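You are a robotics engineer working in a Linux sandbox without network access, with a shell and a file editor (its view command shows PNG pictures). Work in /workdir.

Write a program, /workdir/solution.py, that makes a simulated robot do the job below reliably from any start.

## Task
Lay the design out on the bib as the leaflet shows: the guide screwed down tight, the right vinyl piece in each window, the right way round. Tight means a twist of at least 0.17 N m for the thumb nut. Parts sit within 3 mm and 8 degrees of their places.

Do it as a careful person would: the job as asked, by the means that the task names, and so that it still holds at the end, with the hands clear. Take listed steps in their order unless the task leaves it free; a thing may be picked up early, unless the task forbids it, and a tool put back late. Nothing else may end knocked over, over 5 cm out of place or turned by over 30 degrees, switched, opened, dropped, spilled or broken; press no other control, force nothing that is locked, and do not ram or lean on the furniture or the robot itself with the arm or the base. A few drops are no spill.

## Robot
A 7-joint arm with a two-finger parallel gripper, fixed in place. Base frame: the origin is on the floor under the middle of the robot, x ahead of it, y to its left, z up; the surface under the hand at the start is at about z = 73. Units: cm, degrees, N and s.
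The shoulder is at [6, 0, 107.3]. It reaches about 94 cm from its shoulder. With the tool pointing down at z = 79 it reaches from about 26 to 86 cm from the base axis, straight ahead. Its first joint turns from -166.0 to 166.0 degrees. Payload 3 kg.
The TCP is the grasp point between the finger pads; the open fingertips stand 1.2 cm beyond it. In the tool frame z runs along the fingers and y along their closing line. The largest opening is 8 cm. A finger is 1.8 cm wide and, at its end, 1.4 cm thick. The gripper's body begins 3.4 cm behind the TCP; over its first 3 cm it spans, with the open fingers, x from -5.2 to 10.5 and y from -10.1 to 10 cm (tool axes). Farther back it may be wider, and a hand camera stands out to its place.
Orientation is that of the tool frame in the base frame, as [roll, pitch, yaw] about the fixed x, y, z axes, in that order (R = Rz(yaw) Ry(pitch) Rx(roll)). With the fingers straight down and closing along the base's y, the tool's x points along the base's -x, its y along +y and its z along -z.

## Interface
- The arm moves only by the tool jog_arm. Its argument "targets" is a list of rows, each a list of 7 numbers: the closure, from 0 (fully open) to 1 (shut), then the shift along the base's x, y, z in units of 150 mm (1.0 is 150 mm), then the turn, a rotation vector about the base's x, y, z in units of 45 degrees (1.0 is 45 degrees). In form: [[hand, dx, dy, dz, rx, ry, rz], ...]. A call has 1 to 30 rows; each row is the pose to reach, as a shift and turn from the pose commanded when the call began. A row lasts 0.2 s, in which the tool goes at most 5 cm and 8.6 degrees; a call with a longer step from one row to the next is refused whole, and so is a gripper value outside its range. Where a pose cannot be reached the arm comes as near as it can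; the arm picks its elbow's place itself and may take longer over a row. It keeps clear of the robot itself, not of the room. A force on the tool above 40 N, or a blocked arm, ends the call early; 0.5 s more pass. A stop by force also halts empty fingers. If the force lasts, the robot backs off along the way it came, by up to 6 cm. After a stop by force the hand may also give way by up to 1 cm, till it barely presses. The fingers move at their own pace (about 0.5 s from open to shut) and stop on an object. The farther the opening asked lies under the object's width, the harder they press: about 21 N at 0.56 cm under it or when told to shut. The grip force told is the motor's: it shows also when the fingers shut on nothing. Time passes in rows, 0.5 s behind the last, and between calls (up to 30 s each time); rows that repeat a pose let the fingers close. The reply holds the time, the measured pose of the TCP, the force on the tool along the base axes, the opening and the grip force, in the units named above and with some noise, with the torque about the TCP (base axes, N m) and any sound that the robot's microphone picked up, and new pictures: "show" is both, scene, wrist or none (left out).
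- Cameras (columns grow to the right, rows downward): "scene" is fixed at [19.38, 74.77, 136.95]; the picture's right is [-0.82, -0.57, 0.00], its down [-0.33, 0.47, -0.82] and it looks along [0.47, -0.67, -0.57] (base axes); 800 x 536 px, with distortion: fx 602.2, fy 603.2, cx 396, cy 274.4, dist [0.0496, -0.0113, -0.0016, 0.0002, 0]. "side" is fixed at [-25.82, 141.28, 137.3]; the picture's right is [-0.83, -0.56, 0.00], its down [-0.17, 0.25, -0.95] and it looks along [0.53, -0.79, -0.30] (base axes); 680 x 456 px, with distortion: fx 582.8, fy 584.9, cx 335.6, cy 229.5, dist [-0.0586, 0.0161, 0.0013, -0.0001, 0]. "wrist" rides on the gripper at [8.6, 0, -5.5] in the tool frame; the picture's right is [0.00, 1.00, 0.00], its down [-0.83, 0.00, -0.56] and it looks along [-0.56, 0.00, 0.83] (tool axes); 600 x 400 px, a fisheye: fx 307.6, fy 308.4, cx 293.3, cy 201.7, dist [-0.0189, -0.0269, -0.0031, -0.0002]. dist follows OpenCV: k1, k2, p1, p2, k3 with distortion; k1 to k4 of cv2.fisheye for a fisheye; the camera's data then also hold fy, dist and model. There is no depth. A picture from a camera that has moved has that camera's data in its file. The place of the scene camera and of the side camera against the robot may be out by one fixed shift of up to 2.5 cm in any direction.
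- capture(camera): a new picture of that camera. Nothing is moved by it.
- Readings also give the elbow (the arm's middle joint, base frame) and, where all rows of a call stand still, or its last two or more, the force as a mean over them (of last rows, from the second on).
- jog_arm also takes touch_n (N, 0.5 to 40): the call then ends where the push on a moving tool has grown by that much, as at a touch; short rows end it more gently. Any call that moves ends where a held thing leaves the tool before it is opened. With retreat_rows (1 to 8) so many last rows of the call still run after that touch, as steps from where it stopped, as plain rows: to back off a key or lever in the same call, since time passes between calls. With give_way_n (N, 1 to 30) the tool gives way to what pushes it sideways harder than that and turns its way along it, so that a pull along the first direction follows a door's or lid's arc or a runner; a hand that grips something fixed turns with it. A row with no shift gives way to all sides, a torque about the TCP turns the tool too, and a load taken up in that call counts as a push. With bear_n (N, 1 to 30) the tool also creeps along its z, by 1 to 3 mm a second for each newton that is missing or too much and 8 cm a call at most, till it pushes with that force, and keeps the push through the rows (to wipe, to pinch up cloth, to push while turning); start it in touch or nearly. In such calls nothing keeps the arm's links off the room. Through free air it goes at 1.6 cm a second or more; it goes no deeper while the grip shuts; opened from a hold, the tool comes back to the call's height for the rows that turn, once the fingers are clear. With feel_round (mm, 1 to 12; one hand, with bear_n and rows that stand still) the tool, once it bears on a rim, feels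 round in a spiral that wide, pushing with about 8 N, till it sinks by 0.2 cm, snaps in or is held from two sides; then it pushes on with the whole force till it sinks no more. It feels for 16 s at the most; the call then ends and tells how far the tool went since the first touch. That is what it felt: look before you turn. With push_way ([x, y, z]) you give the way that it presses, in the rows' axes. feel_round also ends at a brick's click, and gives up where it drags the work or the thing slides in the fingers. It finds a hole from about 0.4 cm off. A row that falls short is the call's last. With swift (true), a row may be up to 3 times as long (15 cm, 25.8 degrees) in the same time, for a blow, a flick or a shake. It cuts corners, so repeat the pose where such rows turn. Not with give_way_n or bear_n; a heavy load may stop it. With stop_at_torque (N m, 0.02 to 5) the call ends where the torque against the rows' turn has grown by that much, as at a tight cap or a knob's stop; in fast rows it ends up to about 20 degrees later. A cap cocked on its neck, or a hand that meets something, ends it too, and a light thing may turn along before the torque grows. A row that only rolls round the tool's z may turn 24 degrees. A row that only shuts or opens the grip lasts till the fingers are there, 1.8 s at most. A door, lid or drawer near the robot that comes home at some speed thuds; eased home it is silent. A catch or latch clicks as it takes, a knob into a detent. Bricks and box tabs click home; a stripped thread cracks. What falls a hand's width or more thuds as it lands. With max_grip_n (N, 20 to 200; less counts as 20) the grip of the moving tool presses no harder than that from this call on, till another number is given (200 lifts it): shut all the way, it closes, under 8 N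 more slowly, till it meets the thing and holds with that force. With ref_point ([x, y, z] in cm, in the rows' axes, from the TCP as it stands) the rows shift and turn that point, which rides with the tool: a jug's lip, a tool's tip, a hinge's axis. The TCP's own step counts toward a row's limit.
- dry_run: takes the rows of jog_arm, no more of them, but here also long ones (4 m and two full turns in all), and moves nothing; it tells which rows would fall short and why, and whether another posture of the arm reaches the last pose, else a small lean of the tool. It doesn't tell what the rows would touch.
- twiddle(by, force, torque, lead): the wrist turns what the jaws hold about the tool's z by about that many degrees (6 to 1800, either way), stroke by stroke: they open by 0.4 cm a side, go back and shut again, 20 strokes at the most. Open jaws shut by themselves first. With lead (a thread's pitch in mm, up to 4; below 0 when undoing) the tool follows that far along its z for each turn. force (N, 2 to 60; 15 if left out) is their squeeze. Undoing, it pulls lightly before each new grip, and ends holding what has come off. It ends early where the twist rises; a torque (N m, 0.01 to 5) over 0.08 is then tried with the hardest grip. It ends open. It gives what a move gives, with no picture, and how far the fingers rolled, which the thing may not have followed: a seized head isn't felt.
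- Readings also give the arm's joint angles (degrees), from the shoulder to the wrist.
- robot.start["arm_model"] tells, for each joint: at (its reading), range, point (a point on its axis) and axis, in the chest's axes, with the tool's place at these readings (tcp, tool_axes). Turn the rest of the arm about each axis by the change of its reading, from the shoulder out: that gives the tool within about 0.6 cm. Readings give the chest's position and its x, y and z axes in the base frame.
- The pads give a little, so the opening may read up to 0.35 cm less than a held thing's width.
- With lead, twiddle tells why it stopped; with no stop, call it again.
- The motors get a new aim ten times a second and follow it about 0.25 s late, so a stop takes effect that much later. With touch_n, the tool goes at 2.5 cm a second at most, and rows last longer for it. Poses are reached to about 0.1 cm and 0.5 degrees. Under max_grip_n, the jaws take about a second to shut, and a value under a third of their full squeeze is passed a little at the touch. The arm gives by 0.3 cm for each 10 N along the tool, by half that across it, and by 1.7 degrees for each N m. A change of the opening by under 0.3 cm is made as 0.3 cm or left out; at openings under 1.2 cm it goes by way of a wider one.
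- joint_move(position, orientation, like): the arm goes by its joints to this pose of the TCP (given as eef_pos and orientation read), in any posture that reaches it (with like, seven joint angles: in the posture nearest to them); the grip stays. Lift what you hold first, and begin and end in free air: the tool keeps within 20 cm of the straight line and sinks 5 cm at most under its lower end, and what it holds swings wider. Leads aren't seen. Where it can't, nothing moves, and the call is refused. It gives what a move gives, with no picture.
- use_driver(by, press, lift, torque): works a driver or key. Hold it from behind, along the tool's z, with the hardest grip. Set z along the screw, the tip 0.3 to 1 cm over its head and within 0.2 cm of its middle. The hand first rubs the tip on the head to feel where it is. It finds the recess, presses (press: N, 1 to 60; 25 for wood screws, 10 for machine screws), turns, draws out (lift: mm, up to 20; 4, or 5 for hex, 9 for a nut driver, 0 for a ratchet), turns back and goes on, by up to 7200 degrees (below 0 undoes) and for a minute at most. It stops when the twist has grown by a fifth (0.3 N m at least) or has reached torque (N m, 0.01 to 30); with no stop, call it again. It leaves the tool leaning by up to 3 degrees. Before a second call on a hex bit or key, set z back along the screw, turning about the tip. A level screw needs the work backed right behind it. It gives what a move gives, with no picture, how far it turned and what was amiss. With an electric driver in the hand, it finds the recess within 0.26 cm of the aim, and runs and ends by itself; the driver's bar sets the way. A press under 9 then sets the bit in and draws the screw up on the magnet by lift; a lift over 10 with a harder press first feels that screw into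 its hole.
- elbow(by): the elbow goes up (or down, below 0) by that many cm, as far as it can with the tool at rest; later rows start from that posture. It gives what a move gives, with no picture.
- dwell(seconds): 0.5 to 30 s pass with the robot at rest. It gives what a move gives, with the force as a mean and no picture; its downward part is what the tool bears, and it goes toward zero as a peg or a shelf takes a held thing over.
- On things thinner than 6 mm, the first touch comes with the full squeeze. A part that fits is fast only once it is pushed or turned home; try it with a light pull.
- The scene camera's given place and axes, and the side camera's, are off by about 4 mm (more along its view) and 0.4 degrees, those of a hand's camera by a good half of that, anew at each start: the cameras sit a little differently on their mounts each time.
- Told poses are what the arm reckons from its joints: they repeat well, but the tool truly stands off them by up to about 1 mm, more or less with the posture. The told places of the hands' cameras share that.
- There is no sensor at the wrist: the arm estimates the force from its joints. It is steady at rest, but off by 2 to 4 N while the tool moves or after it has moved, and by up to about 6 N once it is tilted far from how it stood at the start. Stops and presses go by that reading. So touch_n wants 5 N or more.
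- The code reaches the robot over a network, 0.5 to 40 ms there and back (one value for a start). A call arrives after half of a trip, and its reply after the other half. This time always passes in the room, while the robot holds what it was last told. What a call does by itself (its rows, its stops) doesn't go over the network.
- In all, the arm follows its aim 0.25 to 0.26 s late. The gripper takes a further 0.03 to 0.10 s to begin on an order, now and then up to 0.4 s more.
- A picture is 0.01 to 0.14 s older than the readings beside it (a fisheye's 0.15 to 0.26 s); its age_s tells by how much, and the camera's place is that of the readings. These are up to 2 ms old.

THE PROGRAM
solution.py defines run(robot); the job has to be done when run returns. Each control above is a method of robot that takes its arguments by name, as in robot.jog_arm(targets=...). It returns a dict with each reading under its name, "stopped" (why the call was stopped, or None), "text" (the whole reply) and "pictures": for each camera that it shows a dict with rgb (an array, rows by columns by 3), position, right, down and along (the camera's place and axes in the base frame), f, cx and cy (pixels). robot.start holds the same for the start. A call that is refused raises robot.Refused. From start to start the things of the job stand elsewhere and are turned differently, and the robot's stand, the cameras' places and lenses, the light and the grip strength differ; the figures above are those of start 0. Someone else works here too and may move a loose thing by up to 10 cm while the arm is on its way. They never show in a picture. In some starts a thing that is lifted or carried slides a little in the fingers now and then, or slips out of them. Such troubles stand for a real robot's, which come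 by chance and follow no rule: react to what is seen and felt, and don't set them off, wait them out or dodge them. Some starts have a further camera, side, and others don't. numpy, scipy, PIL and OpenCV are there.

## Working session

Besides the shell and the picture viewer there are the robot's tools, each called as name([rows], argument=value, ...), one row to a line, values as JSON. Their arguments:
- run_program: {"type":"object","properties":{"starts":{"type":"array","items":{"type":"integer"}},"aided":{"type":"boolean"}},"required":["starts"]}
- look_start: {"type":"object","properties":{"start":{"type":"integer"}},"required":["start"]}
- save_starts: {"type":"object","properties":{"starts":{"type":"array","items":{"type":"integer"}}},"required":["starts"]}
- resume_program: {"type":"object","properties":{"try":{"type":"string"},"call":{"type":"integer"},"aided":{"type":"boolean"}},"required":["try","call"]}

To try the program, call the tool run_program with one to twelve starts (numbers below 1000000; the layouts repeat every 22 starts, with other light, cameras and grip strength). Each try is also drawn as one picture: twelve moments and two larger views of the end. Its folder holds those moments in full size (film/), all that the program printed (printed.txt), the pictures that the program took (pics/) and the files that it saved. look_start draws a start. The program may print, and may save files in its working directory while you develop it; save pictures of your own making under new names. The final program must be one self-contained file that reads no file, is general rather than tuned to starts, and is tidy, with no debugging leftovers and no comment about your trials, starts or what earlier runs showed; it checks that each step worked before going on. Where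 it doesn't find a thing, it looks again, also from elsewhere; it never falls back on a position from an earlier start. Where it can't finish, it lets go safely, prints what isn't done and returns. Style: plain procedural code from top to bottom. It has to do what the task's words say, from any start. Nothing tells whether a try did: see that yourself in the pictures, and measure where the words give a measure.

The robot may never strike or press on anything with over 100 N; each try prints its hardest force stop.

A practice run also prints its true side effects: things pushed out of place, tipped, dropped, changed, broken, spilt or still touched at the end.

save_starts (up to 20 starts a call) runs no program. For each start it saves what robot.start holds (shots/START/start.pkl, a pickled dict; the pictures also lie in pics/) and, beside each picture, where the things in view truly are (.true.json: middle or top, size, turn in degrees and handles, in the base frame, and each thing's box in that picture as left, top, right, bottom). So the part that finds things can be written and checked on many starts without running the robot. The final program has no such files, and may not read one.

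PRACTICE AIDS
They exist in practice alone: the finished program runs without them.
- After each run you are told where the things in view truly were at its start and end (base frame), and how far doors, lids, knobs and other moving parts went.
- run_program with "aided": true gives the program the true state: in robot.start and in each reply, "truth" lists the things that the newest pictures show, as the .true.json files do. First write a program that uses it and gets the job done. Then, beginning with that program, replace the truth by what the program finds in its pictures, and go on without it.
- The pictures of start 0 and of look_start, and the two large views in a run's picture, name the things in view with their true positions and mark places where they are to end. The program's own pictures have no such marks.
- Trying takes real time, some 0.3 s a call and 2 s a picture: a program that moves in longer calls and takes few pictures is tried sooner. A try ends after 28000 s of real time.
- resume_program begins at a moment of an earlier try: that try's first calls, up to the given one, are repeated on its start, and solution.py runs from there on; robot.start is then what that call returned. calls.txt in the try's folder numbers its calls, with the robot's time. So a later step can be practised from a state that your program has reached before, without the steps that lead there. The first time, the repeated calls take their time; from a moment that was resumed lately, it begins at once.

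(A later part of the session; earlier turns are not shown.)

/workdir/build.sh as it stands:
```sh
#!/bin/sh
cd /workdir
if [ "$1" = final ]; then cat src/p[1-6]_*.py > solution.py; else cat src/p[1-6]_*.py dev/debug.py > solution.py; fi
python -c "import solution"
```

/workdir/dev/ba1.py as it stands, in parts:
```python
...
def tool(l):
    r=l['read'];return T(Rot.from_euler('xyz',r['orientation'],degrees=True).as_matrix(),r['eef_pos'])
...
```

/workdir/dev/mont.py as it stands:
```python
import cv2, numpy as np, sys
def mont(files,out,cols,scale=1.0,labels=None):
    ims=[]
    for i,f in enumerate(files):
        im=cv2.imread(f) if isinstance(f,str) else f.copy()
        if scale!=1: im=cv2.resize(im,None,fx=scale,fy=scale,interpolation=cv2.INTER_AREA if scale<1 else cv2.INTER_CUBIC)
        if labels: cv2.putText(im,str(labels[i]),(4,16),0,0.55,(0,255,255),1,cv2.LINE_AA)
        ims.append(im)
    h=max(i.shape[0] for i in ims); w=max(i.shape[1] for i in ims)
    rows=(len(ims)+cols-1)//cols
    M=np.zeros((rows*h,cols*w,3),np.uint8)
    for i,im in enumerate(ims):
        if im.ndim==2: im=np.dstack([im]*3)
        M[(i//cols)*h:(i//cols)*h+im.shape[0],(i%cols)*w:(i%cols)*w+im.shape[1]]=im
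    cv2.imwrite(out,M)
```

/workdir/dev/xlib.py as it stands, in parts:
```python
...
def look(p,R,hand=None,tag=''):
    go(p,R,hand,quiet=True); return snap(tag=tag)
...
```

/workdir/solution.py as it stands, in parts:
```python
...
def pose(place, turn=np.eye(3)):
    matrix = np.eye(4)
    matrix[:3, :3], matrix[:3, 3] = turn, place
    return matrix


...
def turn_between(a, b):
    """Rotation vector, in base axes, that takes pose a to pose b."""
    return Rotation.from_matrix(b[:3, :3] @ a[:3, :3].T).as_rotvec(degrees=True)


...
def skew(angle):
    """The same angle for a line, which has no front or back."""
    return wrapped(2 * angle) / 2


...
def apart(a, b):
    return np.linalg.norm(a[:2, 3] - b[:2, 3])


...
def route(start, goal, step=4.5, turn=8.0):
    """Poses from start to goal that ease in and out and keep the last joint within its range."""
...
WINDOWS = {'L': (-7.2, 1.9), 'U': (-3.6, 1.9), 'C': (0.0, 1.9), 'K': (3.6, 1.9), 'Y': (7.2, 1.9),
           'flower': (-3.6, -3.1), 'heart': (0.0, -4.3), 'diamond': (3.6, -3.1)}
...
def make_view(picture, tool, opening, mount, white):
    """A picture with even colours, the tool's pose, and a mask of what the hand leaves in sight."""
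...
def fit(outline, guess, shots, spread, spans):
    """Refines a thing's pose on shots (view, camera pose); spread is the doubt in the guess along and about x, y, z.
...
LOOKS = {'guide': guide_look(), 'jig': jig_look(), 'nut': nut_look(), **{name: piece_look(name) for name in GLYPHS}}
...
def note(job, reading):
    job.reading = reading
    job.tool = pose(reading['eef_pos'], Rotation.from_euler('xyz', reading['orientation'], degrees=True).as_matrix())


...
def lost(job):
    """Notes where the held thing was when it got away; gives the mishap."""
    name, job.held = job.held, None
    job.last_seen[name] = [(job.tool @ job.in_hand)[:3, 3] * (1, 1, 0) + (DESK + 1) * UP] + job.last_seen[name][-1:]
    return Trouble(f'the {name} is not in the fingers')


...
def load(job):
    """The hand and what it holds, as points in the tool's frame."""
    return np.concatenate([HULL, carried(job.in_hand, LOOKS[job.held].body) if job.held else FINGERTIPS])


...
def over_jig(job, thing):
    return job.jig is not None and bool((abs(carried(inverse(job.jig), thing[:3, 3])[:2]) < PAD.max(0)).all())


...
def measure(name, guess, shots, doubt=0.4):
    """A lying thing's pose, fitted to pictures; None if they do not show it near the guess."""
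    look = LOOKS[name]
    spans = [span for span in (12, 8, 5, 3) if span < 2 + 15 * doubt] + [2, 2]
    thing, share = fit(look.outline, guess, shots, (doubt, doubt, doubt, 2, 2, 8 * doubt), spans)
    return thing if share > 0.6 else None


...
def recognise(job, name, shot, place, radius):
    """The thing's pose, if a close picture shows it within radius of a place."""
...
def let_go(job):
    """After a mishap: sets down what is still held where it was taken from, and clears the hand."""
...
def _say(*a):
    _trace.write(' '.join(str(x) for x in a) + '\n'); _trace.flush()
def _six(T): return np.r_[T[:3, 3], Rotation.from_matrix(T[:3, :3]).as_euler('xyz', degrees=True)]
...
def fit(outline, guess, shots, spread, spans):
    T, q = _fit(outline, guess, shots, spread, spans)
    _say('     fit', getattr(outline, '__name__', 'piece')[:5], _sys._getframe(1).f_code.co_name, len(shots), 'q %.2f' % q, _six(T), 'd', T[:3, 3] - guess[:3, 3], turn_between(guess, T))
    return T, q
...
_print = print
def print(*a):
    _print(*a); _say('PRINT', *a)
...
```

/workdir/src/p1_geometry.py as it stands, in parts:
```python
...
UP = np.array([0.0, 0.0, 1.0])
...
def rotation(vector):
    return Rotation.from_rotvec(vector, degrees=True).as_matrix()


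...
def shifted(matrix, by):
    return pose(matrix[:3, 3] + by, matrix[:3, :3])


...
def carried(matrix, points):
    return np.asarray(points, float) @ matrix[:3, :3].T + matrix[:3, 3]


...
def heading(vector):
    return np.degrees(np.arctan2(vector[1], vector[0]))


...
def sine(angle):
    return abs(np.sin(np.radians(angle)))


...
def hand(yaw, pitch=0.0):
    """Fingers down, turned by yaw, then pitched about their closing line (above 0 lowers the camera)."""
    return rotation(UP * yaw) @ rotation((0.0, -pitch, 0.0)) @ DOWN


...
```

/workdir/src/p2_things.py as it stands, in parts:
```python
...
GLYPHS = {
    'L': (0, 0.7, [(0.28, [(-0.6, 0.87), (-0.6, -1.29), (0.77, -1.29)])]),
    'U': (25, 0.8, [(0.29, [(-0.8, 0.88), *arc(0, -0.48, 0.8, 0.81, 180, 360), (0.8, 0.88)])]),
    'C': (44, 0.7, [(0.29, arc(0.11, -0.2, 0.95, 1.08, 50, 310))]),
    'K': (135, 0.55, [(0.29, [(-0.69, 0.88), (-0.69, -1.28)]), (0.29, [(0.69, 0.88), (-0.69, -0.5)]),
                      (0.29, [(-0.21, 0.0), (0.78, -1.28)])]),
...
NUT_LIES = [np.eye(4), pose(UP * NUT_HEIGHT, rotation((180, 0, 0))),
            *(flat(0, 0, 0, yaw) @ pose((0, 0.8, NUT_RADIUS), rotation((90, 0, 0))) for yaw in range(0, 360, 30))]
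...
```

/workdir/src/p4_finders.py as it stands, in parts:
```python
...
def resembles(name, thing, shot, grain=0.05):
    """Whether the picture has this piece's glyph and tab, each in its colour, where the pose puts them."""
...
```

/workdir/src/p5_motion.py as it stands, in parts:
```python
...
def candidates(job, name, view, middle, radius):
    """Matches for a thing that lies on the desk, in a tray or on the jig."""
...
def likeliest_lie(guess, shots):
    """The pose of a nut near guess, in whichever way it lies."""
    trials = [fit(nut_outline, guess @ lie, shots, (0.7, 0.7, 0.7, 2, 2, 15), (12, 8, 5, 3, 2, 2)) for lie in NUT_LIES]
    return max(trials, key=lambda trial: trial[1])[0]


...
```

View /workdir/dev/a.png

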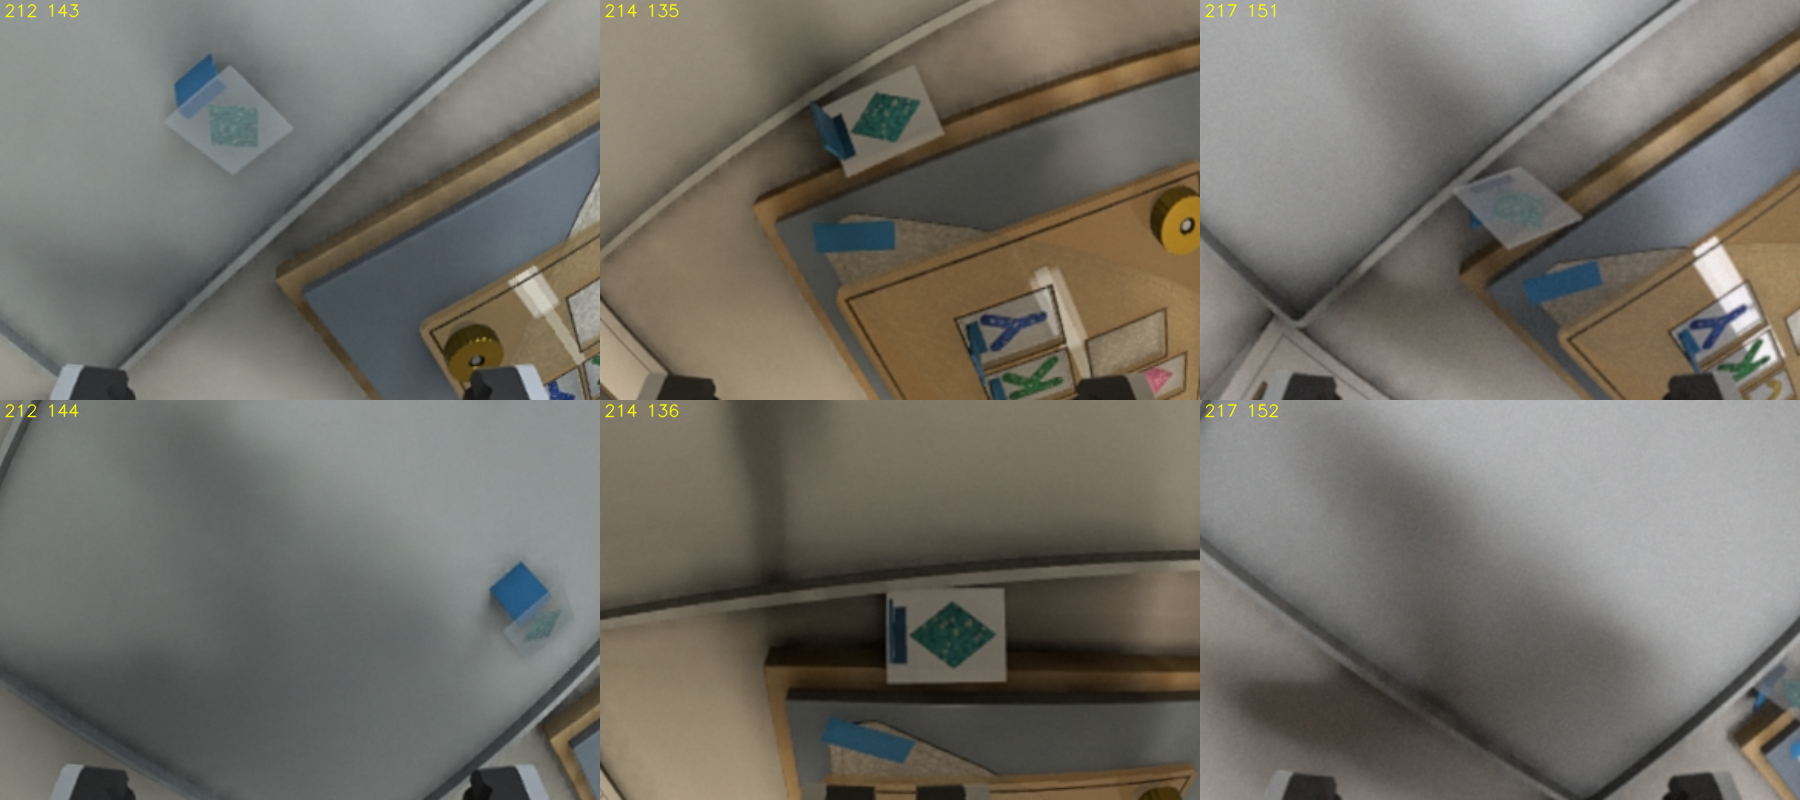

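```bash
cd /workdir; ./build.sh final; cp solution.py dev/cur.py; ./build.sh; awk '/STAGED DROP diamond/,0' runs/042_start214/trace.txt | head -24 | cut -c1-150; cat > dev/z3.py <<'E'
import sys,pickle,cv2,numpy as np
sys.path.insert(0,'/workdir/dev'); import cur as S
from scipy.spatial.transform import Rotation
from types import SimpleNamespace
np.set_printoptions(suppress=True,precision=2,linewidth=200)
L=pickle.load(open('runs/042_start214/log.pkl','rb'))
def shot(k):
    e=L[k]; r=e['read']; tool=S.pose(r['eef_pos'],Rotation.from_euler('xyz',r['orientation'],degrees=True).as_matrix())
    return S.make_view(e['pic'],tool,r['grip_width'],e['mount'],e['white']),tool@e['mount']
def six(T): return None if T is None else np.r_[T[:3,3],Rotation.from_matrix(T[:3,:3]).as_euler('xyz',degrees=True)]
job=SimpleNamespace(mount=L[135]['mount'],jig=None,finished=[])
for k in range(135,min(150,len(L)-1)):
    if 'find' not in L[k]['tag']: continue
    s=shot(k); t=S.recognise(job,'diamond',s,np.array([64.1,-16.8,73]),13)
    print(k,L[k]['tag'][-22:],six(t))
    if t is not None and L[k+1]['tag'].endswith('pick_up'):
        s2=shot(k+1)
        print('   next',six(S.measure('diamond',t,[s2])), S.fit(S.LOOKS['diamond'].outline,t,[s2],(.4,.4,.4,2,2,3.2),(5,3,2,2))[1])
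        T,q=S.fit(S.LOOKS['diamond'].outline,t,[s,s2],(.7,.7,.7,6,6,5),(20,12,8,5,3,2,2)); print('   both',six(T),q)
E
python dev/z3.py
```

```text
  STAGED DROP diamond mid [ 70.06  -0.7   79.74  -0.13  -0.09 -97.86]
  AFTER [('vinyl let', [68.9, 6.7, 76.4], -98.0), ('vinyl dia', [69.4, -3.7, 74.7], -96.0)]
PRINT Mishap: the diamond is not in the fingers.
#135 call 608 lay_piece>pick_up>find>look_at [  70.76    0.28   85.06  179.8    -5.1  -120.5 ] w 7.95 q3 -1.8
     fit piece measure 1 q 0.60 [ 69.39  -3.03  73.45   3.7    0.29 -96.26] d [-0.2  -0.04  0.15] [-0.24 -3.7   3.73]
  RESEMBLES diamond True
  PLAN diamond (180, 0, 0)
#136 call 612 lay_piece>pick_up [ 71.02  -3.19  81.57 179.7   -0.2  -96.3 ] w 0.84 q3 4.4
     fit piece measure 1 q 0.60 [ 69.37  -3.26  74.12   1.62   7.68 -95.75] d [-0.02 -0.23  0.66] [7.57 1.29 0.66]
     fit piece pick_up 2 q 0.59 [ 69.39  -3.07  73.6    3.91   0.38 -95.95] d [-0.   -0.05  0.15] [ 0.06 -0.22  0.31]
#137 call 615 lay_piece>pick_up [ 71.05  -3.29  78.24 179.7   -0.2  -95.8 ] w 0.84 q3 4.3
     fit piece measure 1 q 0.54 [ 69.38  -2.92  73.41   3.53  -2.97 -93.19] d [-0.    0.15 -0.19] [-3.31  0.64  2.75]
PRINT Mishap: the diamond is no longer where it was.
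#138 call 620 lay_piece>pick_up>find>look_at [ 69.86  -4.17  84.53 179.8   -4.9  117.3 ] w 7.95 q3 -19.2
     fit piece measure 1 q 0.41 [  69.68   -3.95   72.41   -2.67    0.22 -108.68] d [ 0.05 -0.44 -0.89] [ 0.87  2.54 -8.67]
#139 call 625 lay_piece>pick_up>find>look_at [ 67.54  -1.76  84.35 179.9   -9.9  -32.7 ] w 7.95 q3 12.4
     fit piece measure 1 q 0.61 [ 69.13  -3.08  73.27  -1.13   3.17 -95.74] d [-0.02 -0.05 -0.03] [3.29 0.69 4.29]
  RESEMBLES diamond True
  PLAN diamond (180, 0, 0)
#140 call 629 lay_piece>pick_up [  70.8    -3.25   81.29 -179.9    -0.3   -95.6 ] w 0.87 q3 4.7
     fit piece measure 1 q 0.57 [ 69.34  -2.97  73.47   0.8    2.88 -94.23] d [0.21 0.1  0.2 ] [-0.45 -1.9   1.41]
PRINT Mishap: the diamond is no longer where it was.
#141 call 634 lay_piece>pick_up>find>look_at [ 67.27  -1.89  84.17 180.    -9.9  -32.6 ] w 7.95 q3 12.1
     fit piece measure 1 q 0.55 [ 69.18  -3.09  73.33  -0.42   1.81 -95.74] d [ 0.05 -0.01  0.03] [1.86 0.17 4.27]
135 e>pick_up>find>look_at None
138 e>pick_up>find>look_at None
139 e>pick_up>find>look_at None
141 e>pick_up>find>look_at None
142 e>pick_up>find>look_at None
143 ce>pick_up>find>survey None
144 ce>pick_up>find>survey None
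145 ce>pick_up>find>survey None
146 ce>pick_up>find>survey None
147 ce>pick_up>find>survey None
148 ce>pick_up>find>survey None
149 ce>pick_up>find>survey None
```

```bash
cd /workdir; cat > dev/z3.py <<'E'
import sys,pickle,cv2,numpy as np
sys.path.insert(0,'/workdir/dev'); import cur as S
from scipy.spatial.transform import Rotation
from types import SimpleNamespace
from itertools import product
np.set_printoptions(suppress=True,precision=2,linewidth=200)
L=pickle.load(open('runs/042_start214/log.pkl','rb'))
def shot(k):
    e=L[k]; r=e['read']; tool=S.pose(r['eef_pos'],Rotation.from_euler('xyz',r['orientation'],degrees=True).as_matrix())
    return S.make_view(e['pic'],tool,r['grip_width'],e['mount'],e['white']),tool@e['mount']
def six(T): return None if T is None else np.r_[T[:3,3],Rotation.from_matrix(T[:3,:3]).as_euler('xyz',degrees=True)]
job=SimpleNamespace(mount=L[135]['mount'],jig=None,finished=[])
O=S.LOOKS['diamond'].outline
for k in (135,138,139,141,142):
    s=shot(k); m=S.candidates(job,'diamond',s[0],np.array([69.4,-3.7,73]),13)
    if not m: print(k,'no match'); continue
    g=m[0][1]; print(k,'score %.2f'%m[0][0],six(g),'now',six(S.recognise(job,'diamond',s,g[:3,3],13)))
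    ray=s[1][:3,3]-g[:3,3]; ray/=ray[2]
    res=[]
    for up,t in [(0,(0,0,0))]+[(u,t) for u in (0.7,) for t in ((0,0,0),(15,0,0),(-15,0,0),(0,15,0),(0,-15,0))]:
        T,q=S.fit(O,S.shifted(g,ray*up)@S.pose((0,0,0),S.rotation(t)),[s],(.7,.7,.7,6,6,5),(12,8,5,3,2,2)); res.append((q,T)); print('     ',up,t,'q %.2f'%q,six(T))
    q,T=max(res,key=lambda r:r[0]); print('   resembles',S.resembles('diamond',T,s))
    if k==135:
        sh=[s]
        for j in (136,137):
            sh.append(shot(j)); print('   next',six(S.measure('diamond',T,sh[-1:])))
            T,q=S.fit(O,T,sh,(0.3, 0.3, 0.3, 0.5, 0.5, 3),(5,3,2,2)); print('   all',six(T),q)
E
python dev/z3.py
```

```text
135 score 0.79 [  69.52   -3.1    73.3     0.      0.   -100.  ] now None
      0 (0, 0, 0) q 0.96 [ 69.39  -3.06  73.75  -1.88  32.78 -95.98]
      0.7 (0, 0, 0) q 0.66 [ 69.39  -3.09  73.59  -2.29   9.05 -95.49]
      0.7 (15, 0, 0) q 0.64 [  69.37   -3.16   73.91   21.27    1.77 -101.61]
      0.7 (-15, 0, 0) q 0.64 [ 69.39  -3.07  73.54  -2.96   9.24 -95.28]
      0.7 (0, 15, 0) q 0.97 [ 69.36  -3.1   73.94  -0.5   35.94 -95.78]
      0.7 (0, -15, 0) q 0.63 [ 69.38  -3.06  73.62   5.02  -2.96 -96.95]
   resembles True
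   next [ 69.37  -3.09  73.93   0.62  38.89 -95.38]
   all [ 69.36  -3.09  73.92   0.16  36.39 -95.6 ] 0.9545454545454546
   next [ 69.37  -3.1   73.97   0.42  36.21 -95.91]
   all [ 69.36  -3.1   73.95   0.41  36.59 -95.66] 0.9266304347826086
138 score 0.55 [  69.64   -3.58   73.3     0.      0.   -100.  ] now None
      0 (0, 0, 0) q 0.94 [ 69.33  -3.06  74.02  -0.54  35.43 -96.25]
      0.7 (0, 0, 0) q 0.94 [ 69.33  -3.06  74.03  -0.54  35.43 -96.25]
      0.7 (15, 0, 0) q 0.62 [ 69.34  -3.31  73.78   2.12  23.91 -96.29]
      0.7 (-15, 0, 0) q 0.94 [ 69.33  -3.06  74.03  -0.65  35.43 -96.32]
      0.7 (0, 15, 0) q 0.94 [ 69.33  -3.06  74.03  -0.52  35.47 -96.24]
      0.7 (0, -15, 0) q 0.40 [ 69.27  -3.56  74.37   8.57 -20.64 -96.4 ]
   resembles True
139 score 0.67 [  69.16   -3.1    73.3     0.      0.   -100.  ] now None
      0 (0, 0, 0) q 0.65 [ 69.02  -2.93  72.66  -1.58  11.55 -95.59]
      0.7 (0, 0, 0) q 0.64 [ 69.04  -2.96  72.75  -1.32  11.22 -95.7 ]
      0.7 (15, 0, 0) q 0.53 [ 69.16  -3.08  73.33  -0.47   0.97 -95.94]
      0.7 (-15, 0, 0) q 0.83 [ 69.28  -3.06  73.7   -2.43  34.47 -96.73]
      0.7 (0, 15, 0) q 0.97 [ 69.34  -3.1   73.94   0.35  35.88 -95.3 ]
      0.7 (0, -15, 0) q 0.55 [ 69.23  -3.15  73.71  -0.8   -4.16 -95.44]
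   resembles True
141 score 0.69 [  69.16   -3.1    73.3     0.      0.   -100.  ] now None
      0 (0, 0, 0) q 0.65 [ 69.06  -2.95  72.76  -1.18  12.55 -95.55]
      0.7 (0, 0, 0) q 0.65 [ 69.1   -2.98  72.85  -0.57  11.85 -95.68]
      0.7 (15, 0, 0) q 0.60 [ 69.17  -3.07  73.24  -0.     2.34 -95.76]
      0.7 (-15, 0, 0) q 0.98 [ 69.36  -3.12  73.96   0.87  35.75 -95.16]
      0.7 (0, 15, 0) q 0.97 [ 69.36  -3.12  73.98   0.96  35.94 -95.08]
      0.7 (0, -15, 0) q 0.48 [ 69.25  -3.14  73.6    0.28  -2.75 -95.94]
   resembles True
142 score 0.72 [  69.64   -3.22   73.3     0.      0.   -100.  ] now None
      0 (0, 0, 0) q 0.95 [ 69.37  -3.09  73.92   0.44  35.56 -95.61]
      0.7 (0, 0, 0) q 0.47 [ 69.71  -3.17  72.91   0.95  18.28 -94.05]
      0.7 (15, 0, 0) q 0.55 [ 69.67  -3.25  73.2   22.37   3.67 -97.39]
      0.7 (-15, 0, 0) q 0.91 [ 69.39  -3.09  73.86   0.65  35.32 -95.34]
      0.7 (0, 15, 0) q 0.97 [ 69.35  -3.09  73.99  -0.    36.   -95.79]
      0.7 (0, -15, 0) q 0.48 [ 69.59  -3.28  73.54   9.61  -4.41 -98.51]
   resembles True
```

```bash
cd /workdir; rm -rf src_bak_067; cp -r src src_bak_067; cat > dev/sub.py <<'E'
import glob
def sub(old,new):
    fs=[p for p in glob.glob('/workdir/src/p*.py') if old in open(p).read()]
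    assert len(fs)==1,(old,fs)
    s=open(fs[0]).read(); assert s.count(old)==1,old
    open(fs[0],'w').write(s.replace(old,new))
E
python - <<'E'
import sys; sys.path.insert(0,'dev')
from sub import sub
sub('''def levelled(matrix):
    """The pose with its x level, lying squarely on the side that it nearly lies on."""
    roll = 90 * round(heading((matrix[2, 2], matrix[2, 1])) / 90)
    return pose(matrix[:3, 3], rotation(UP * heading(matrix[:3, 0])) @ rotation((roll, 0, 0)))
''','''def bearing(matrix):
    """The turn that points x the way the pose's x does, taken as level unless it clearly dips."""
    dip = -np.degrees(np.arcsin(matrix[2, 0]))
    return rotation(UP * heading(matrix[:3, 0])) @ rotation((0, dip * (abs(dip) > 4), 0))


def levelled(matrix):
    """The pose with that bearing, lying squarely on the side that it nearly lies on."""
    roll = 90 * round(heading((matrix[2, 2], matrix[2, 1])) / 90)
    return pose(matrix[:3, 3], bearing(matrix) @ rotation((roll, 0, 0)))
''')
sub('''TAB_HUE = 205
''','''TAB_HUE = 205
# The ways a piece can lean on something, against a flat one in its place.
PIECE_LIES = [pose(UP * 0.7, rotation((*tilt, 0))) for tilt in product((-20, 0, 20), repeat=2)]
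''')
sub('''def likeliest_lie(guess, shots):
    """The pose of a nut near guess, in whichever way it lies."""
    trials = [fit(nut_outline, guess @ lie, shots, (0.7, 0.7, 0.7, 2, 2, 15), (12, 8, 5, 3, 2, 2)) for lie in NUT_LIES]
    return max(trials, key=lambda trial: trial[1])[0]
''','''def likeliest_lie(name, guess, shots):
    """The pose of a thing near guess, in whichever way it lies; a piece counts as flat unless it fits better leaning."""
    lies = [(lie, 2, 0) for lie in (NUT_LIES if name == 'nut' else [np.eye(4)])]
    lies += [(lie, 6, 0.08) for lie in PIECE_LIES if name in GLYPHS]
    best = (-1, guess)
    for lie, tilt, handicap in lies:
        thing, share = fit(LOOKS[name].outline, guess @ lie, shots, (0.7, 0.7, 0.7, tilt, tilt, 15), (12, 8, 5, 3, 2, 2))
        best = max(best, (share - handicap, thing), key=lambda trial: trial[0])
    return best[1]
''')
sub("measure(name, likeliest_lie(guess, [shot]) if name == 'nut' else guess, [shot], 0.7)","measure(name, likeliest_lie(name, guess, [shot]), [shot], 0.7)")
sub('''    hand_turn = hand(heading(thing[:3, 0]) + turn, pitch) @ rotation((roll, 0, 0))
    tips = carried(thing, LOOKS[name].grip) + UP * (0.9 * sine(pitch) - 0.4 * (name == 'nut'))
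''','''    hand_turn = bearing(thing) @ hand(turn, pitch) @ rotation((roll, 0, 0))
    tips = carried(thing, LOOKS[name].grip) + bearing(thing) @ UP * (0.9 * sine(pitch) - 0.4 * (name == 'nut'))
''')
E
grep -n "askew\|square" src/*.py
```

```text
src/p1_geometry.py:13:from scipy.optimize import least_squares
src/p1_geometry.py:110:    """The pose with that bearing, lying squarely on the side that it nearly lies on."""
src/p2_things.py:98:    """The glyph on a square 6 cm wide (rows along y, columns along x)."""
src/p4_finders.py:6:    """A square mask round the origin with the polygons filled."""
src/p6_steps.py:13:    """The turn, pitch and roll of the handiest grasp; a tab that is taken askew turns square to the jaws."""
src/p6_steps.py:74:    askew = skew(turn) if name in WINDOWS else 0
src/p6_steps.py:75:    opening = look.width + 0.9 + 1.8 * sine(askew) + 2 * sine(roll)
src/p6_steps.py:101:    square = job.tool[:3, :3] @ rotation((-roll, 0, 0))
src/p6_steps.py:103:                                     square.T @ rotation(UP * askew) @ levelled(thing)[:3, :3]) @ pose(-look.grip)
src/p6_steps.py:107:    check_hold(job, 0.01 + sine(askew))
src/p6_steps.py:235:    best = least_squares(misses, np.zeros(12), loss='soft_l1')
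```

```bash
cd /workdir; python - <<'E'
import sys; sys.path.insert(0,'dev')
from sub import sub
sub("square.T @ rotation(UP * askew) @ levelled(thing)[:3, :3]) @ pose(-look.grip)","square.T @ levelled(thing)[:3, :3] @ rotation(UP * askew)) @ pose(-look.grip)")
sub('''    askew = skew(turn) if name in WINDOWS else 0
    opening = look.width + 0.9 + 1.8 * sine(askew) + 2 * sine(roll)
''','''    askew, tipped = (skew(turn), abs(thing[2, 1])) if name in WINDOWS else (0, 0)
    opening = look.width + 0.9 + 1.8 * sine(askew) + 2 * (sine(roll) + tipped)
''')
E
cat > dev/drops2.py <<'E'


# ================================================================ development only: staged drops along the path
_put, _move, _persist2 = put, move, persist
_TODO, _ARMED = set(WINDOWS), [None]
def fasten(job, hole): pass
def review(job): pass
def put(job, target, height):
    if job.held in _TODO and over_jig(job, target):
        _TODO.discard(job.held); _ARMED[0] = job.held
    try:
        return _put(job, target, height)
    finally:
        _ARMED[0] = None
def move(job, *stops):
    for goal in stops:
        if _ARMED[0] and apart(job.aim, goal) > 6:
            rng = np.random.default_rng(int(job.reading['clock'] * 100))
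            poses = route(job.aim, goal, 3.0)[:24]
            k = int(rng.uniform(0.25, 1.0) * len(poses))
            poses = (poses + [poses[-1]] * 3)[:k + 3]
            rows = [[1.0 if i < k else 1 - 1.0 / 8, *(p[:3, 3] - job.aim[:3, 3]) / 15, *turn_between(job.aim, p) / 45] for i, p in enumerate(poses + [poses[-1]] * 3)]
            note(job, job.robot.jog_arm(targets=np.array(rows).tolist())); job.aim = job.tool; job.closure = 1 - 1 / 8
            _say('  STAGED DROP', job.held, _six(poses[k] @ job.in_hand)); _ARMED[0] = None
            raise lost(job)
        _move(job, goal)
def persist(job, step, *a):
    if step is not lay_piece:
        return _persist2(job, step, *a)
    _say('==', a)
    for job.attempt in range(5):
        try:
            if job.attempt: let_go(job)
            step(job, *a); _say('RESULT', a[0], 'ok', job.attempt); return
        except (Trouble, job.robot.Refused) as trouble:
            _say('PRINT', trouble)
            if 'nowhere' in str(trouble): break
    let_go(job); _say('RESULT', a[0], 'FAILED'); _print('FAILED', a[0])
_measure = measure
_recognise = recognise
def recognise(job, name, *a):
    t = _recognise(job, name, *a)
    if name in GLYPHS: _say('  SEEN', name, None if t is None else _six(t))
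    return t
E
./build.sh final; awk 'length>120' solution.py; ./build.sh; cat dev/drops2.py >> solution.py; python -c "import solution"
```

```text
    """The pose of a thing near guess, in whichever way it lies; a piece counts as flat unless it fits better leaning."""
        thing, share = fit(LOOKS[name].outline, guess @ lie, shots, (0.7, 0.7, 0.7, tilt, tilt, 15), (12, 8, 5, 3, 2, 2))
```

run_program(starts=[4410,4411,4412,4413,4414,4415])

```text
start 4410: the program ran to its end; ended at 1357 s after 759 calls; force stops 0; side effects: none; picture: runs/068_start4410/film.png
truly, at the start (base frame, cm): pressing jig middle [68.1, 11.1, 75.0], turned -88.0 degrees; vinyl letter middle [50.1, -12.5, 74.0], turned 86.0 degrees; vinyl letter middle [40.4, -14.1, 74.0], turned -106.0 degrees; vinyl heart motif middle [72.8, -19.4, 74.5], turned 59.0 degrees; vinyl letter middle [66.4, -23.0, 74.5], turned -94.0 degrees; vinyl letter middle [78.4, -13.9, 74.5], turned 106.0 degrees; vinyl diamond motif middle [71.8, -28.4, 74.5], turned 179.0 degrees; vinyl letter middle [79.1, -29.8, 74.5], turned -82.0 degrees; vinyl flower motif middle [80.0, -19.3, 74.5], turned 169.0 degrees; placement guide middle [71.5, 46.7, 75.0], turned -8.0 degrees; thumb nut middle [59.1, 33.8, 74.2], turned 156.0 degrees; thumb nut middle [73.8, 34.9, 74.2], turned 88.0 degrees; vinyl star motif middle [59.2, -23.0, 74.5], turned -98.0 degrees; transfer tray middle [70.0, -23.0, 73.6], turned -90.0 degrees
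truly, at the end (base frame, cm): pressing jig middle [68.1, 11.1, 75.0], turned -88.0 degrees; vinyl letter middle [71.5, 7.7, 76.4], turned -88.0 degrees; vinyl letter middle [71.3, 14.9, 76.4], turned -88.0 degrees; vinyl heart motif middle [72.8, -19.4, 74.5], turned 59.0 degrees; vinyl letter middle [71.1, 5.5, 76.7], turned 110.0 degrees; vinyl letter middle [71.2, 18.5, 76.4], turned -88.0 degrees; vinyl diamond motif middle [66.5, 7.5, 76.4], turned -88.0 degrees; vinyl letter middle [73.1, -19.2, 75.4], turned -121.0 degrees; vinyl flower motif middle [66.3, 14.7, 76.4], turned -88.0 degrees; placement guide middle [69.6, 11.2, 76.9], turned -88.0 degrees; thumb nut middle [59.1, 33.8, 74.2], turned 156.0 degrees; thumb nut middle [73.8, 34.9, 74.2], turned 88.0 degrees; vinyl star motif middle [59.2, -23.0, 74.5], turned -98.0 degrees
FAILED C
FAILED Y
FAILED heart
Done.

start 4411: the program ran to its end; ended at 1073 s after 587 calls; force stops 0; side effects: none; picture: runs/068_start4411/film.png
truly, at the start (base frame, cm): pressing jig middle [71.0, 13.4, 75.0], turned -90.0 degrees; vinyl letter middle [59.7, -23.8, 74.5], turned -118.0 degrees; vinyl letter middle [44.9, -8.4, 74.0], turned 97.0 degrees; vinyl heart motif middle [66.4, -10.8, 74.5], turned -80.0 degrees; vinyl letter middle [66.4, -18.0, 74.5], turned -94.0 degrees; vinyl letter middle [74.9, -16.3, 74.5], turned -38.0 degrees; vinyl diamond motif middle [82.8, -15.4, 74.5], turned 21.0 degrees; vinyl letter middle [81.8, -27.4, 74.5], turned -15.0 degrees; vinyl flower motif middle [82.0, -8.9, 74.5], turned 110.0 degrees; placement guide middle [68.9, 50.4, 75.0], turned 178.0 degrees; thumb nut middle [66.3, 38.7, 74.2], turned -155.0 degrees; thumb nut middle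 [74.8, 37.0, 74.2], turned -175.0 degrees; vinyl star motif middle [59.2, -18.0, 74.5], turned -98.0 degrees; transfer tray middle [70.0, -18.0, 73.6], turned -90.0 degrees
truly, at the end (base frame, cm): pressing jig middle [71.0, 13.4, 75.0], turned -90.0 degrees; vinyl letter middle [74.3, 9.8, 76.4], turned -90.0 degrees; vinyl letter middle [74.2, 17.0, 76.4], turned -89.0 degrees; vinyl heart motif middle [68.0, 13.4, 76.4], turned -90.0 degrees; vinyl letter middle [74.3, 6.2, 76.4], turned -90.0 degrees; vinyl letter middle [74.1, 20.6, 76.4], turned -90.0 degrees; vinyl diamond motif middle [69.3, 9.8, 76.4], turned -89.0 degrees; vinyl letter middle [74.2, 13.4, 76.4], turned -89.0 degrees; vinyl flower motif middle [69.1, 17.0, 76.4], turned -89.0 degrees; placement guide middle [72.4, 13.4, 76.9], turned -89.0 degrees; thumb nut middle [66.3, 38.7, 74.2], turned -155.0 degrees; thumb nut middle [74.8, 37.0, 74.2], turned -175.0 degrees; vinyl star motif middle [59.2, -18.0, 74.5], turned -98.0 degrees; transfer tray middle [70.0, -18.0, 73.6], turned -90.0 degrees
Done.

start 4412: the program ran to its end; ended at 1178 s after 643 calls; force stops 1, the hardest at 40 N; side effects: none; picture: runs/068_start4412/film.png
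truly, at the start (base frame, cm): pressing jig middle [61.8, 0.2, 75.0], turned -172.0 degrees; vinyl letter middle [49.3, -33.3, 74.0], turned -114.0 degrees; vinyl letter middle [57.4, -26.4, 74.5], turned -73.0 degrees; vinyl heart motif middle [67.6, -26.8, 74.5], turned -94.0 degrees; vinyl letter middle [64.9, -35.2, 74.5], turned 4.0 degrees; vinyl letter middle [79.0, -31.7, 74.5], turned 46.0 degrees; vinyl diamond motif middle [80.4, -25.4, 74.5], turned 79.0 degrees; vinyl letter middle [72.7, -41.9, 74.5], turned 52.0 degrees; vinyl flower motif middle [80.6, -39.5, 74.5], turned -111.0 degrees; placement guide middle [70.0, 35.1, 75.0], turned -180.0 degrees; thumb nut middle [68.0, 23.5, 74.2], turned 117.0 degrees; thumb nut middle [81.4, 22.3, 74.2], turned 28.0 degrees; guide tray middle [70.0, 32.0, 73.6], turned -90.0 degrees
truly, at the end (base frame, cm): pressing jig middle [61.8, 0.2, 75.0], turned -172.0 degrees; vinyl letter middle [58.7, -3.5, 76.4], turned -173.0 degrees; vinyl letter middle [65.8, -2.5, 76.4], turned -173.0 degrees; vinyl heart motif middle [61.4, 3.2, 76.4], turned -172.0 degrees; vinyl letter middle [55.0, -3.9, 76.4], turned -173.0 degrees; vinyl letter middle [69.3, -2.1, 76.4], turned -173.0 degrees; vinyl diamond motif middle [70.7, -16.5, 74.9], turned 118.0 degrees; vinyl letter middle [62.3, -2.9, 76.4], turned -173.0 degrees; vinyl flower motif middle [65.1, 2.4, 76.4], turned -172.0 degrees; placement guide middle [62.0, -1.2, 76.9], turned -173.0 degrees; thumb nut middle [68.0, 23.5, 74.2], turned 117.0 degrees; thumb nut middle [81.4, 22.3, 74.2], turned 28.0 degrees; vinyl star motif middle [59.2, -33.0, 74.5], turned -98.0 degrees; vinyl ring motif middle [66.4, -40.2, 74.5], turned -85.0 degrees; transfer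 tray middle [70.0, -32.9, 73.6], turned -90.0 degrees
FAILED diamond
Done.

start 4413: the program ran to its end; ended at 1188 s after 653 calls; force stops 0; side effects: none; picture: runs/068_start4413/film.png
truly, at the start (base frame, cm): pressing jig middle [65.9, 5.5, 75.0], turned 171.0 degrees; vinyl letter middle [43.3, -27.4, 74.0], turned -140.0 degrees; vinyl letter middle [57.8, -37.4, 74.5], turned -115.0 degrees; vinyl heart motif middle [67.7, -29.4, 74.5], turned 172.0 degrees; vinyl letter middle [82.3, -30.7, 74.5], turned -9.0 degrees; vinyl letter middle [64.6, -20.5, 74.5], turned 156.0 degrees; vinyl diamond motif middle [73.3, -23.3, 74.5], turned -83.0 degrees; vinyl letter middle [75.3, -36.3, 74.5], turned 35.0 degrees; vinyl flower motif middle [80.5, -22.8, 74.5], turned 26.0 degrees; placement guide middle [71.3, 42.8, 75.0], turned 179.0 degrees; thumb nut middle [66.0, 30.6, 74.2], turned 89.0 degrees; thumb nut middle [81.6, 31.3, 74.2], turned -117.0 degrees; guide tray middle [71.2, 39.7, 73.6], turned -91.0 degrees
truly, at the end (base frame, cm): pressing jig middle [65.9, 5.5, 75.0], turned 171.0 degrees; vinyl letter middle [61.9, 3.0, 76.4], turned 171.0 degrees; vinyl letter middle [68.9, 1.8, 76.4], turned 171.0 degrees; vinyl heart motif middle [66.4, 8.5, 76.4], turned 171.0 degrees; vinyl letter middle [58.3, 3.5, 76.4], turned 171.0 degrees; vinyl letter middle [72.5, 1.2, 76.4], turned 171.0 degrees; vinyl diamond motif middle [70.0, -9.0, 73.1], turned 93.0 degrees; vinyl letter middle [66.2, 0.5, 76.8], turned 161.0 degrees; vinyl flower motif middle [69.7, 6.7, 76.4], turned 171.0 degrees; placement guide middle [65.7, 4.2, 76.9], turned 171.0 degrees; thumb nut middle [66.0, 30.6, 74.2], turned 89.0 degrees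; thumb nut middle [81.6, 31.3, 74.2], turned -117.0 degrees; vinyl star motif middle [59.2, -28.0, 74.5], turned -98.0 degrees; vinyl ring motif middle [66.4, -35.2, 74.5], turned -85.0 degrees; transfer tray middle [70.0, -28.0, 73.6], turned -90.0 degrees
FAILED C
FAILED diamond
Done.

start 4414: the program ran to its end; ended at 1287 s after 708 calls; force stops 0; side effects: none; picture: runs/068_start4414/film.png
truly, at the start (base frame, cm): pressing jig middle [58.7, 0.3, 75.0], turned -12.0 degrees; vinyl letter middle [49.6, -20.7, 74.0], turned 33.0 degrees; vinyl letter middle [49.2, -32.2, 74.0], turned 7.0 degrees; vinyl heart motif middle [69.1, -18.3, 74.5], turned -19.0 degrees; vinyl letter middle [66.4, -28.0, 74.5], turned -94.0 degrees; vinyl letter middle [78.5, -22.0, 74.5], turned -55.0 degrees; vinyl diamond motif middle [73.6, -28.0, 74.5], turned -87.0 degrees; vinyl letter middle [75.9, -37.8, 74.5], turned 69.0 degrees; vinyl flower motif middle [82.7, -35.8, 74.5], turned 83.0 degrees; placement guide middle [69.3, 42.6, 75.0], turned 177.0 degrees; thumb nut middle [56.0, 22.1, 73.7], turned 152.0 degrees; thumb nut middle [73.8, 30.1, 74.2], turned 87.0 degrees; vinyl star motif middle [59.2, -28.0, 74.5], turned -98.0 degrees; transfer tray middle [70.0, -28.0, 73.6], turned -90.0 degrees; vinyl ring motif middle [66.4, -35.2, 74.5], turned -85.0 degrees
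truly, at the end (base frame, cm): pressing jig middle [58.7, 0.3, 75.0], turned -12.0 degrees; vinyl letter middle [52.6, -13.8, 74.1], turned -30.0 degrees; vinyl letter middle [52.8, -13.4, 74.0], turned -33.0 degrees; vinyl heart motif middle [58.2, -2.5, 76.4], turned -12.0 degrees; vinyl letter middle [66.5, 2.0, 76.4], turned -12.0 degrees; vinyl letter middle [52.4, 5.0, 76.4], turned -12.0 degrees; vinyl diamond motif middle [61.9, -2.1, 76.4], turned -11.0 degrees; vinyl letter middle [59.4, 3.5, 76.4], turned -12.0 degrees; vinyl flower motif middle [54.9, -0.6, 76.4], turned -12.0 degrees; placement guide middle [59.1, 1.8, 76.9], turned -12.0 degrees; thumb nut middle [56.0, 22.1, 73.7], turned 152.0 degrees; thumb nut middle [73.8, 30.1, 74.2], turned 87.0 degrees; vinyl star motif middle [59.2, -28.0, 74.5], turned -98.0 degrees; transfer tray middle [70.0, -28.0, 73.6], turned -90.0 degrees
FAILED U
FAILED K
Done.

start 4415: the program ran to its end; ended at 1021 s after 561 calls; force stops 0; side effects: none; picture: runs/068_start4415/film.png
truly, at the start (base frame, cm): pressing jig middle [67.6, 9.5, 75.0], turned -91.0 degrees; vinyl letter middle [45.4, -30.0, 74.0], turned -129.0 degrees; vinyl letter middle [59.2, -30.2, 74.5], turned -87.0 degrees; vinyl heart motif middle [80.7, -28.8, 74.5], turned -126.0 degrees; vinyl letter middle [65.5, -19.4, 74.5], turned 103.0 degrees; vinyl letter middle [82.3, -17.3, 74.5], turned -134.0 degrees; vinyl diamond motif middle [72.7, -24.3, 74.5], turned 86.0 degrees; vinyl letter middle [73.6, -30.2, 74.5], turned -80.0 degrees; vinyl flower motif middle [74.7, -13.7, 74.5], turned 131.0 degrees; placement guide middle [68.0, 44.4, 75.0], turned -2.0 degrees; thumb nut middle [63.3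, 34.0, 74.2], turned 88.0 degrees; thumb nut middle [69.7, 32.6, 74.2], turned 174.0 degrees; vinyl star motif middle [59.2, -23.0, 74.5], turned -98.0 degrees
truly, at the end (base frame, cm): pressing jig middle [67.7, 9.6, 75.0], turned -91.0 degrees; vinyl letter middle [70.9, 6.0, 76.4], turned -91.0 degrees; vinyl letter middle [71.0, 13.1, 76.4], turned -91.0 degrees; vinyl heart motif middle [64.7, 9.6, 76.4], turned -91.0 degrees; vinyl letter middle [70.8, 2.4, 76.4], turned -91.0 degrees; vinyl letter middle [71.0, 16.8, 76.4], turned -91.0 degrees; vinyl diamond motif middle [65.9, 6.0, 76.4], turned -91.0 degrees; vinyl letter middle [70.9, 9.6, 76.4], turned -91.0 degrees; vinyl flower motif middle [66.0, 13.2, 76.4], turned -91.0 degrees; placement guide middle [69.1, 9.5, 76.9], turned -91.0 degrees; thumb nut middle [63.3, 34.0, 74.2], turned 88.0 degrees; thumb nut middle [69.7, 32.6, 74.2], turned 174.0 degrees; vinyl star motif middle [59.2, -23.0, 74.5], turned -98.0 degrees; transfer tray middle [70.0, -23.0, 73.6], turned -90.0 degrees
Done.
```

```bash
cd /workdir; cp final_060.py solution.py; cat > dev/dropsum.py <<'E'
import sys,re,glob
for f in sorted(glob.glob(f'runs/{sys.argv[1]}_*/trace.txt')):
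    print(f[5:-10])
    for part in open(f).read().split("\n== ('")[1:]:
        name=part.split("'")[0]
        if 'STAGED' not in part: print('  ',name,'not staged',re.findall('RESULT.*',part)); continue
        after=part[part.index('STAGED'):]
        seen=re.search(r'SEEN \w+ \[(.*)\]',after); k=re.search(r'^#(\d+)',after,re.M)
        v=[float(x) for x in seen.group(1).split()] if seen else None
        res=re.search(r'RESULT \w+ (.*)',after)
        res=res and res.group(1)
        if res=='ok 1' and abs(v[3])<4 and abs(v[4])<4: print('   .',end=''); continue
        print('\n  ',name,'#'+k.group(1),v and 'z %.1f tilt %.0f %.0f'%(v[2],v[3],v[4]),res,[m[4:40].replace(name,'') for m in re.findall('PRINT (.*)',after)[1:]],end='')
    print()
E
python dev/dropsum.py 068
```

```text
068_start4410
   .   .
   C #60 None FAILED [' is nowhere to be seen']
   K #106 z 76.4 tilt -0 -27 ok 1 []
   Y #119 None FAILED [' is nowhere to be seen']   .   heart not staged ['RESULT heart FAILED']

   diamond #198 z 73.7 tilt 1 -28 ok 1 ['.']
068_start4411
   .
   U #44 z 72.5 tilt -1 -0 ok 2 [' is no longer where it was']   .   .
   Y #100 z 73.9 tilt 0 18 ok 1 []
   flower #113 z 75.6 tilt -8 1 ok 1 []   .   .
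068_start4412
   .
   U #46 z 74.0 tilt -3 16 ok 2 []   .   .   .   .
   heart #113 z 73.9 tilt -6 12 ok 1 []
   diamond #131 None FAILED [' is nowhere to be seen', '.']
068_start4413
   .
   U #47 z 72.8 tilt 1 0 ok 2 []
   C #62 z 75.6 tilt -1 1 FAILED ['fingers met something beside the ', 'fingers met something beside the ', 'fingers met something beside the ', 'fingers met something beside the ']   .   .   .   .
   diamond #131 None FAILED [' is nowhere to be seen', '.']
068_start4414

   L #31 z 75.5 tilt 7 4 ok 2 [' does not seem to lie in its window']
   U #56 None FAILED [' is nowhere to be seen']
   C #97 z 74.9 tilt 13 -7 ok 1 []
   K #111 z 73.3 tilt -0 1 FAILED ['fingers met something beside the ', 'fingers met something beside the ', 'fingers met something beside the ', 'fingers met something beside the ']   .   .   .   .
068_start4415

   L #31 z 73.7 tilt 1 -28 ok 1 []   .   .
   K #78 z 75.7 tilt -9 0 ok 1 []   .
   flower #104 z 75.5 tilt -11 -1 ok 1 []   .   .
```

```bash
cd /workdir; python - <<'E'
import sys,pickle,cv2,re
sys.path.insert(0,'dev')
from mont import mont
ims=[];nm=[]
for r,ks in ((4410,(60,119)),(4412,(131,)),(4413,(62,65,131)),(4414,(56,)),(4411,(44,))):
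    L=pickle.load(open(f'runs/068_start{r}/log.pkl','rb'))
    for k in ks:
        ims.append(cv2.resize(L[k]['pic']['rgb'][70:320,160:440,::-1],(448,400),interpolation=cv2.INTER_CUBIC));nm.append(f'{r} {k}')
mont(ims,'dev/a.png',4,1,nm)
E
grep -v "     fit\|RESEM" runs/068_start4412/trace.txt | grep -B7 -A2 "passed its" | cut -c1-170; for r in 4412 4413; do awk "/== \('U'/,/RESULT/" runs/068_start$r/trace.txt | awk '/STAGED/,0' | grep -v "     fit\|RESEM\|creep" | head -9 | cut -c1-130; done
```

```text
  !! call 463 lay_piece>pick_up>jaws>jaws None [ 0.   -0.03  0.21] [-0.39, 1.68, 3.34] w 0.08 [56.9 43.1]
  !! call 464 lay_piece>pick_up>move>move None [ 0.06  0.   -0.22] [-0.36, 0.42, -2.68] w 0.05 [56.7 42.9]
#116 call 466 lay_piece>pick_up>check_hold [  67.02  -22.63   77.52 -180.     11.8  -118.  ] w 0.05 q3 -0.6
#117 call 470 lay_piece>put>put>check_hold [  61.8     1.44   79.71 -179.9    -2.1  -172.3 ] w 0.05 q3 -16.9
  creep   [ 0.   -0.01 -0.  ] [-0.34  0.09 -0.05] [0.64, 3.04, 1.52]
#118 call 472 lay_piece>put>put>check_hold [  61.91    1.5    78.13 -179.5    -0.5  -172.3 ] w 0.05 q3 -15.7
  creep   [-0.   -0.02  0.  ] [ 0.13 -0.29 -0.1 ] [0.69, 3.12, 1.26]
  !! call 474 lay_piece>put>put>creep>creep stopped in row 3: the force on the tool passed its limit at  [-0.03  0.01  0.49] None w 0.05 [48.1 38.8]
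  creep DOWN STOP [-0.03  0.01  0.49] [ 0.13 -0.29 -0.1 ] None
  creep   [ 0.03 -0.04 -0.09] [0. 0. 0.] [0.83, 2.3, -1.34]
  STAGED DROP U [  61.62  -18.83   79.74    0.31    0.05 -102.73]
PRINT the U is not in the fingers
#46 call 184 lay_piece>pick_up>find>look_at [ 62.86 -16.56  84.5  179.9   -4.8  105.3 ] w 7.99 q3 -33.5
  SEEN U [ 60.73 -21.38  73.97  -2.53  16.14 -99.24]
  PLAN U (180, 0, 0)
#47 call 188 lay_piece>pick_up [ 62.35 -22.16  81.84 179.9   16.2  -99.2 ] w 1.0 q3 -2.9
#48 call 191 lay_piece>pick_up [ 62.41 -22.19  78.33 179.9   16.2  -99.2 ] w 1.0 q3 -1.9
#49 call 196 lay_piece>pick_up>check_hold [  62.34  -22.15   77.39 -179.8    15.5   -98.8 ] w 0.05 q3 -1.6
  POSTURE elbow [19.0, 34.6, -23.2, 113.2, 21.1, 38.1, -25.5]
  STAGED DROP U [  66.92   -6.57   79.68   -0.      0.   -171.75]
PRINT the U is not in the fingers
#47 call 189 lay_piece>pick_up>find>look_at [ 69.04  -2.39  84.6  180.    -5.4  119.3 ] w 8.0 q3 -15.9
  SEEN U [  67.17   -9.37   72.75    0.7     0.01 -137.17]
  PLAN U (180, 15, 0)
#48 call 193 lay_piece>pick_up [  68.13  -10.82   80.95 -179.7    14.7  -137.1 ] w 0.82 q3 9.4
#49 call 196 lay_piece>pick_up [  68.1   -10.7    77.66 -179.7    14.7  -137.6 ] w 0.82 q3 9.7
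#50 call 201 lay_piece>pick_up>check_hold [  68.11  -10.65   76.73  179.6    15.   -137.8 ] w 0.04 q3 10.4
#51 call 205 lay_piece>put>put>check_hold [ 68.54   0.13  80.   179.7   14.6  171.2 ] w 0.04 q3 -12.7
```

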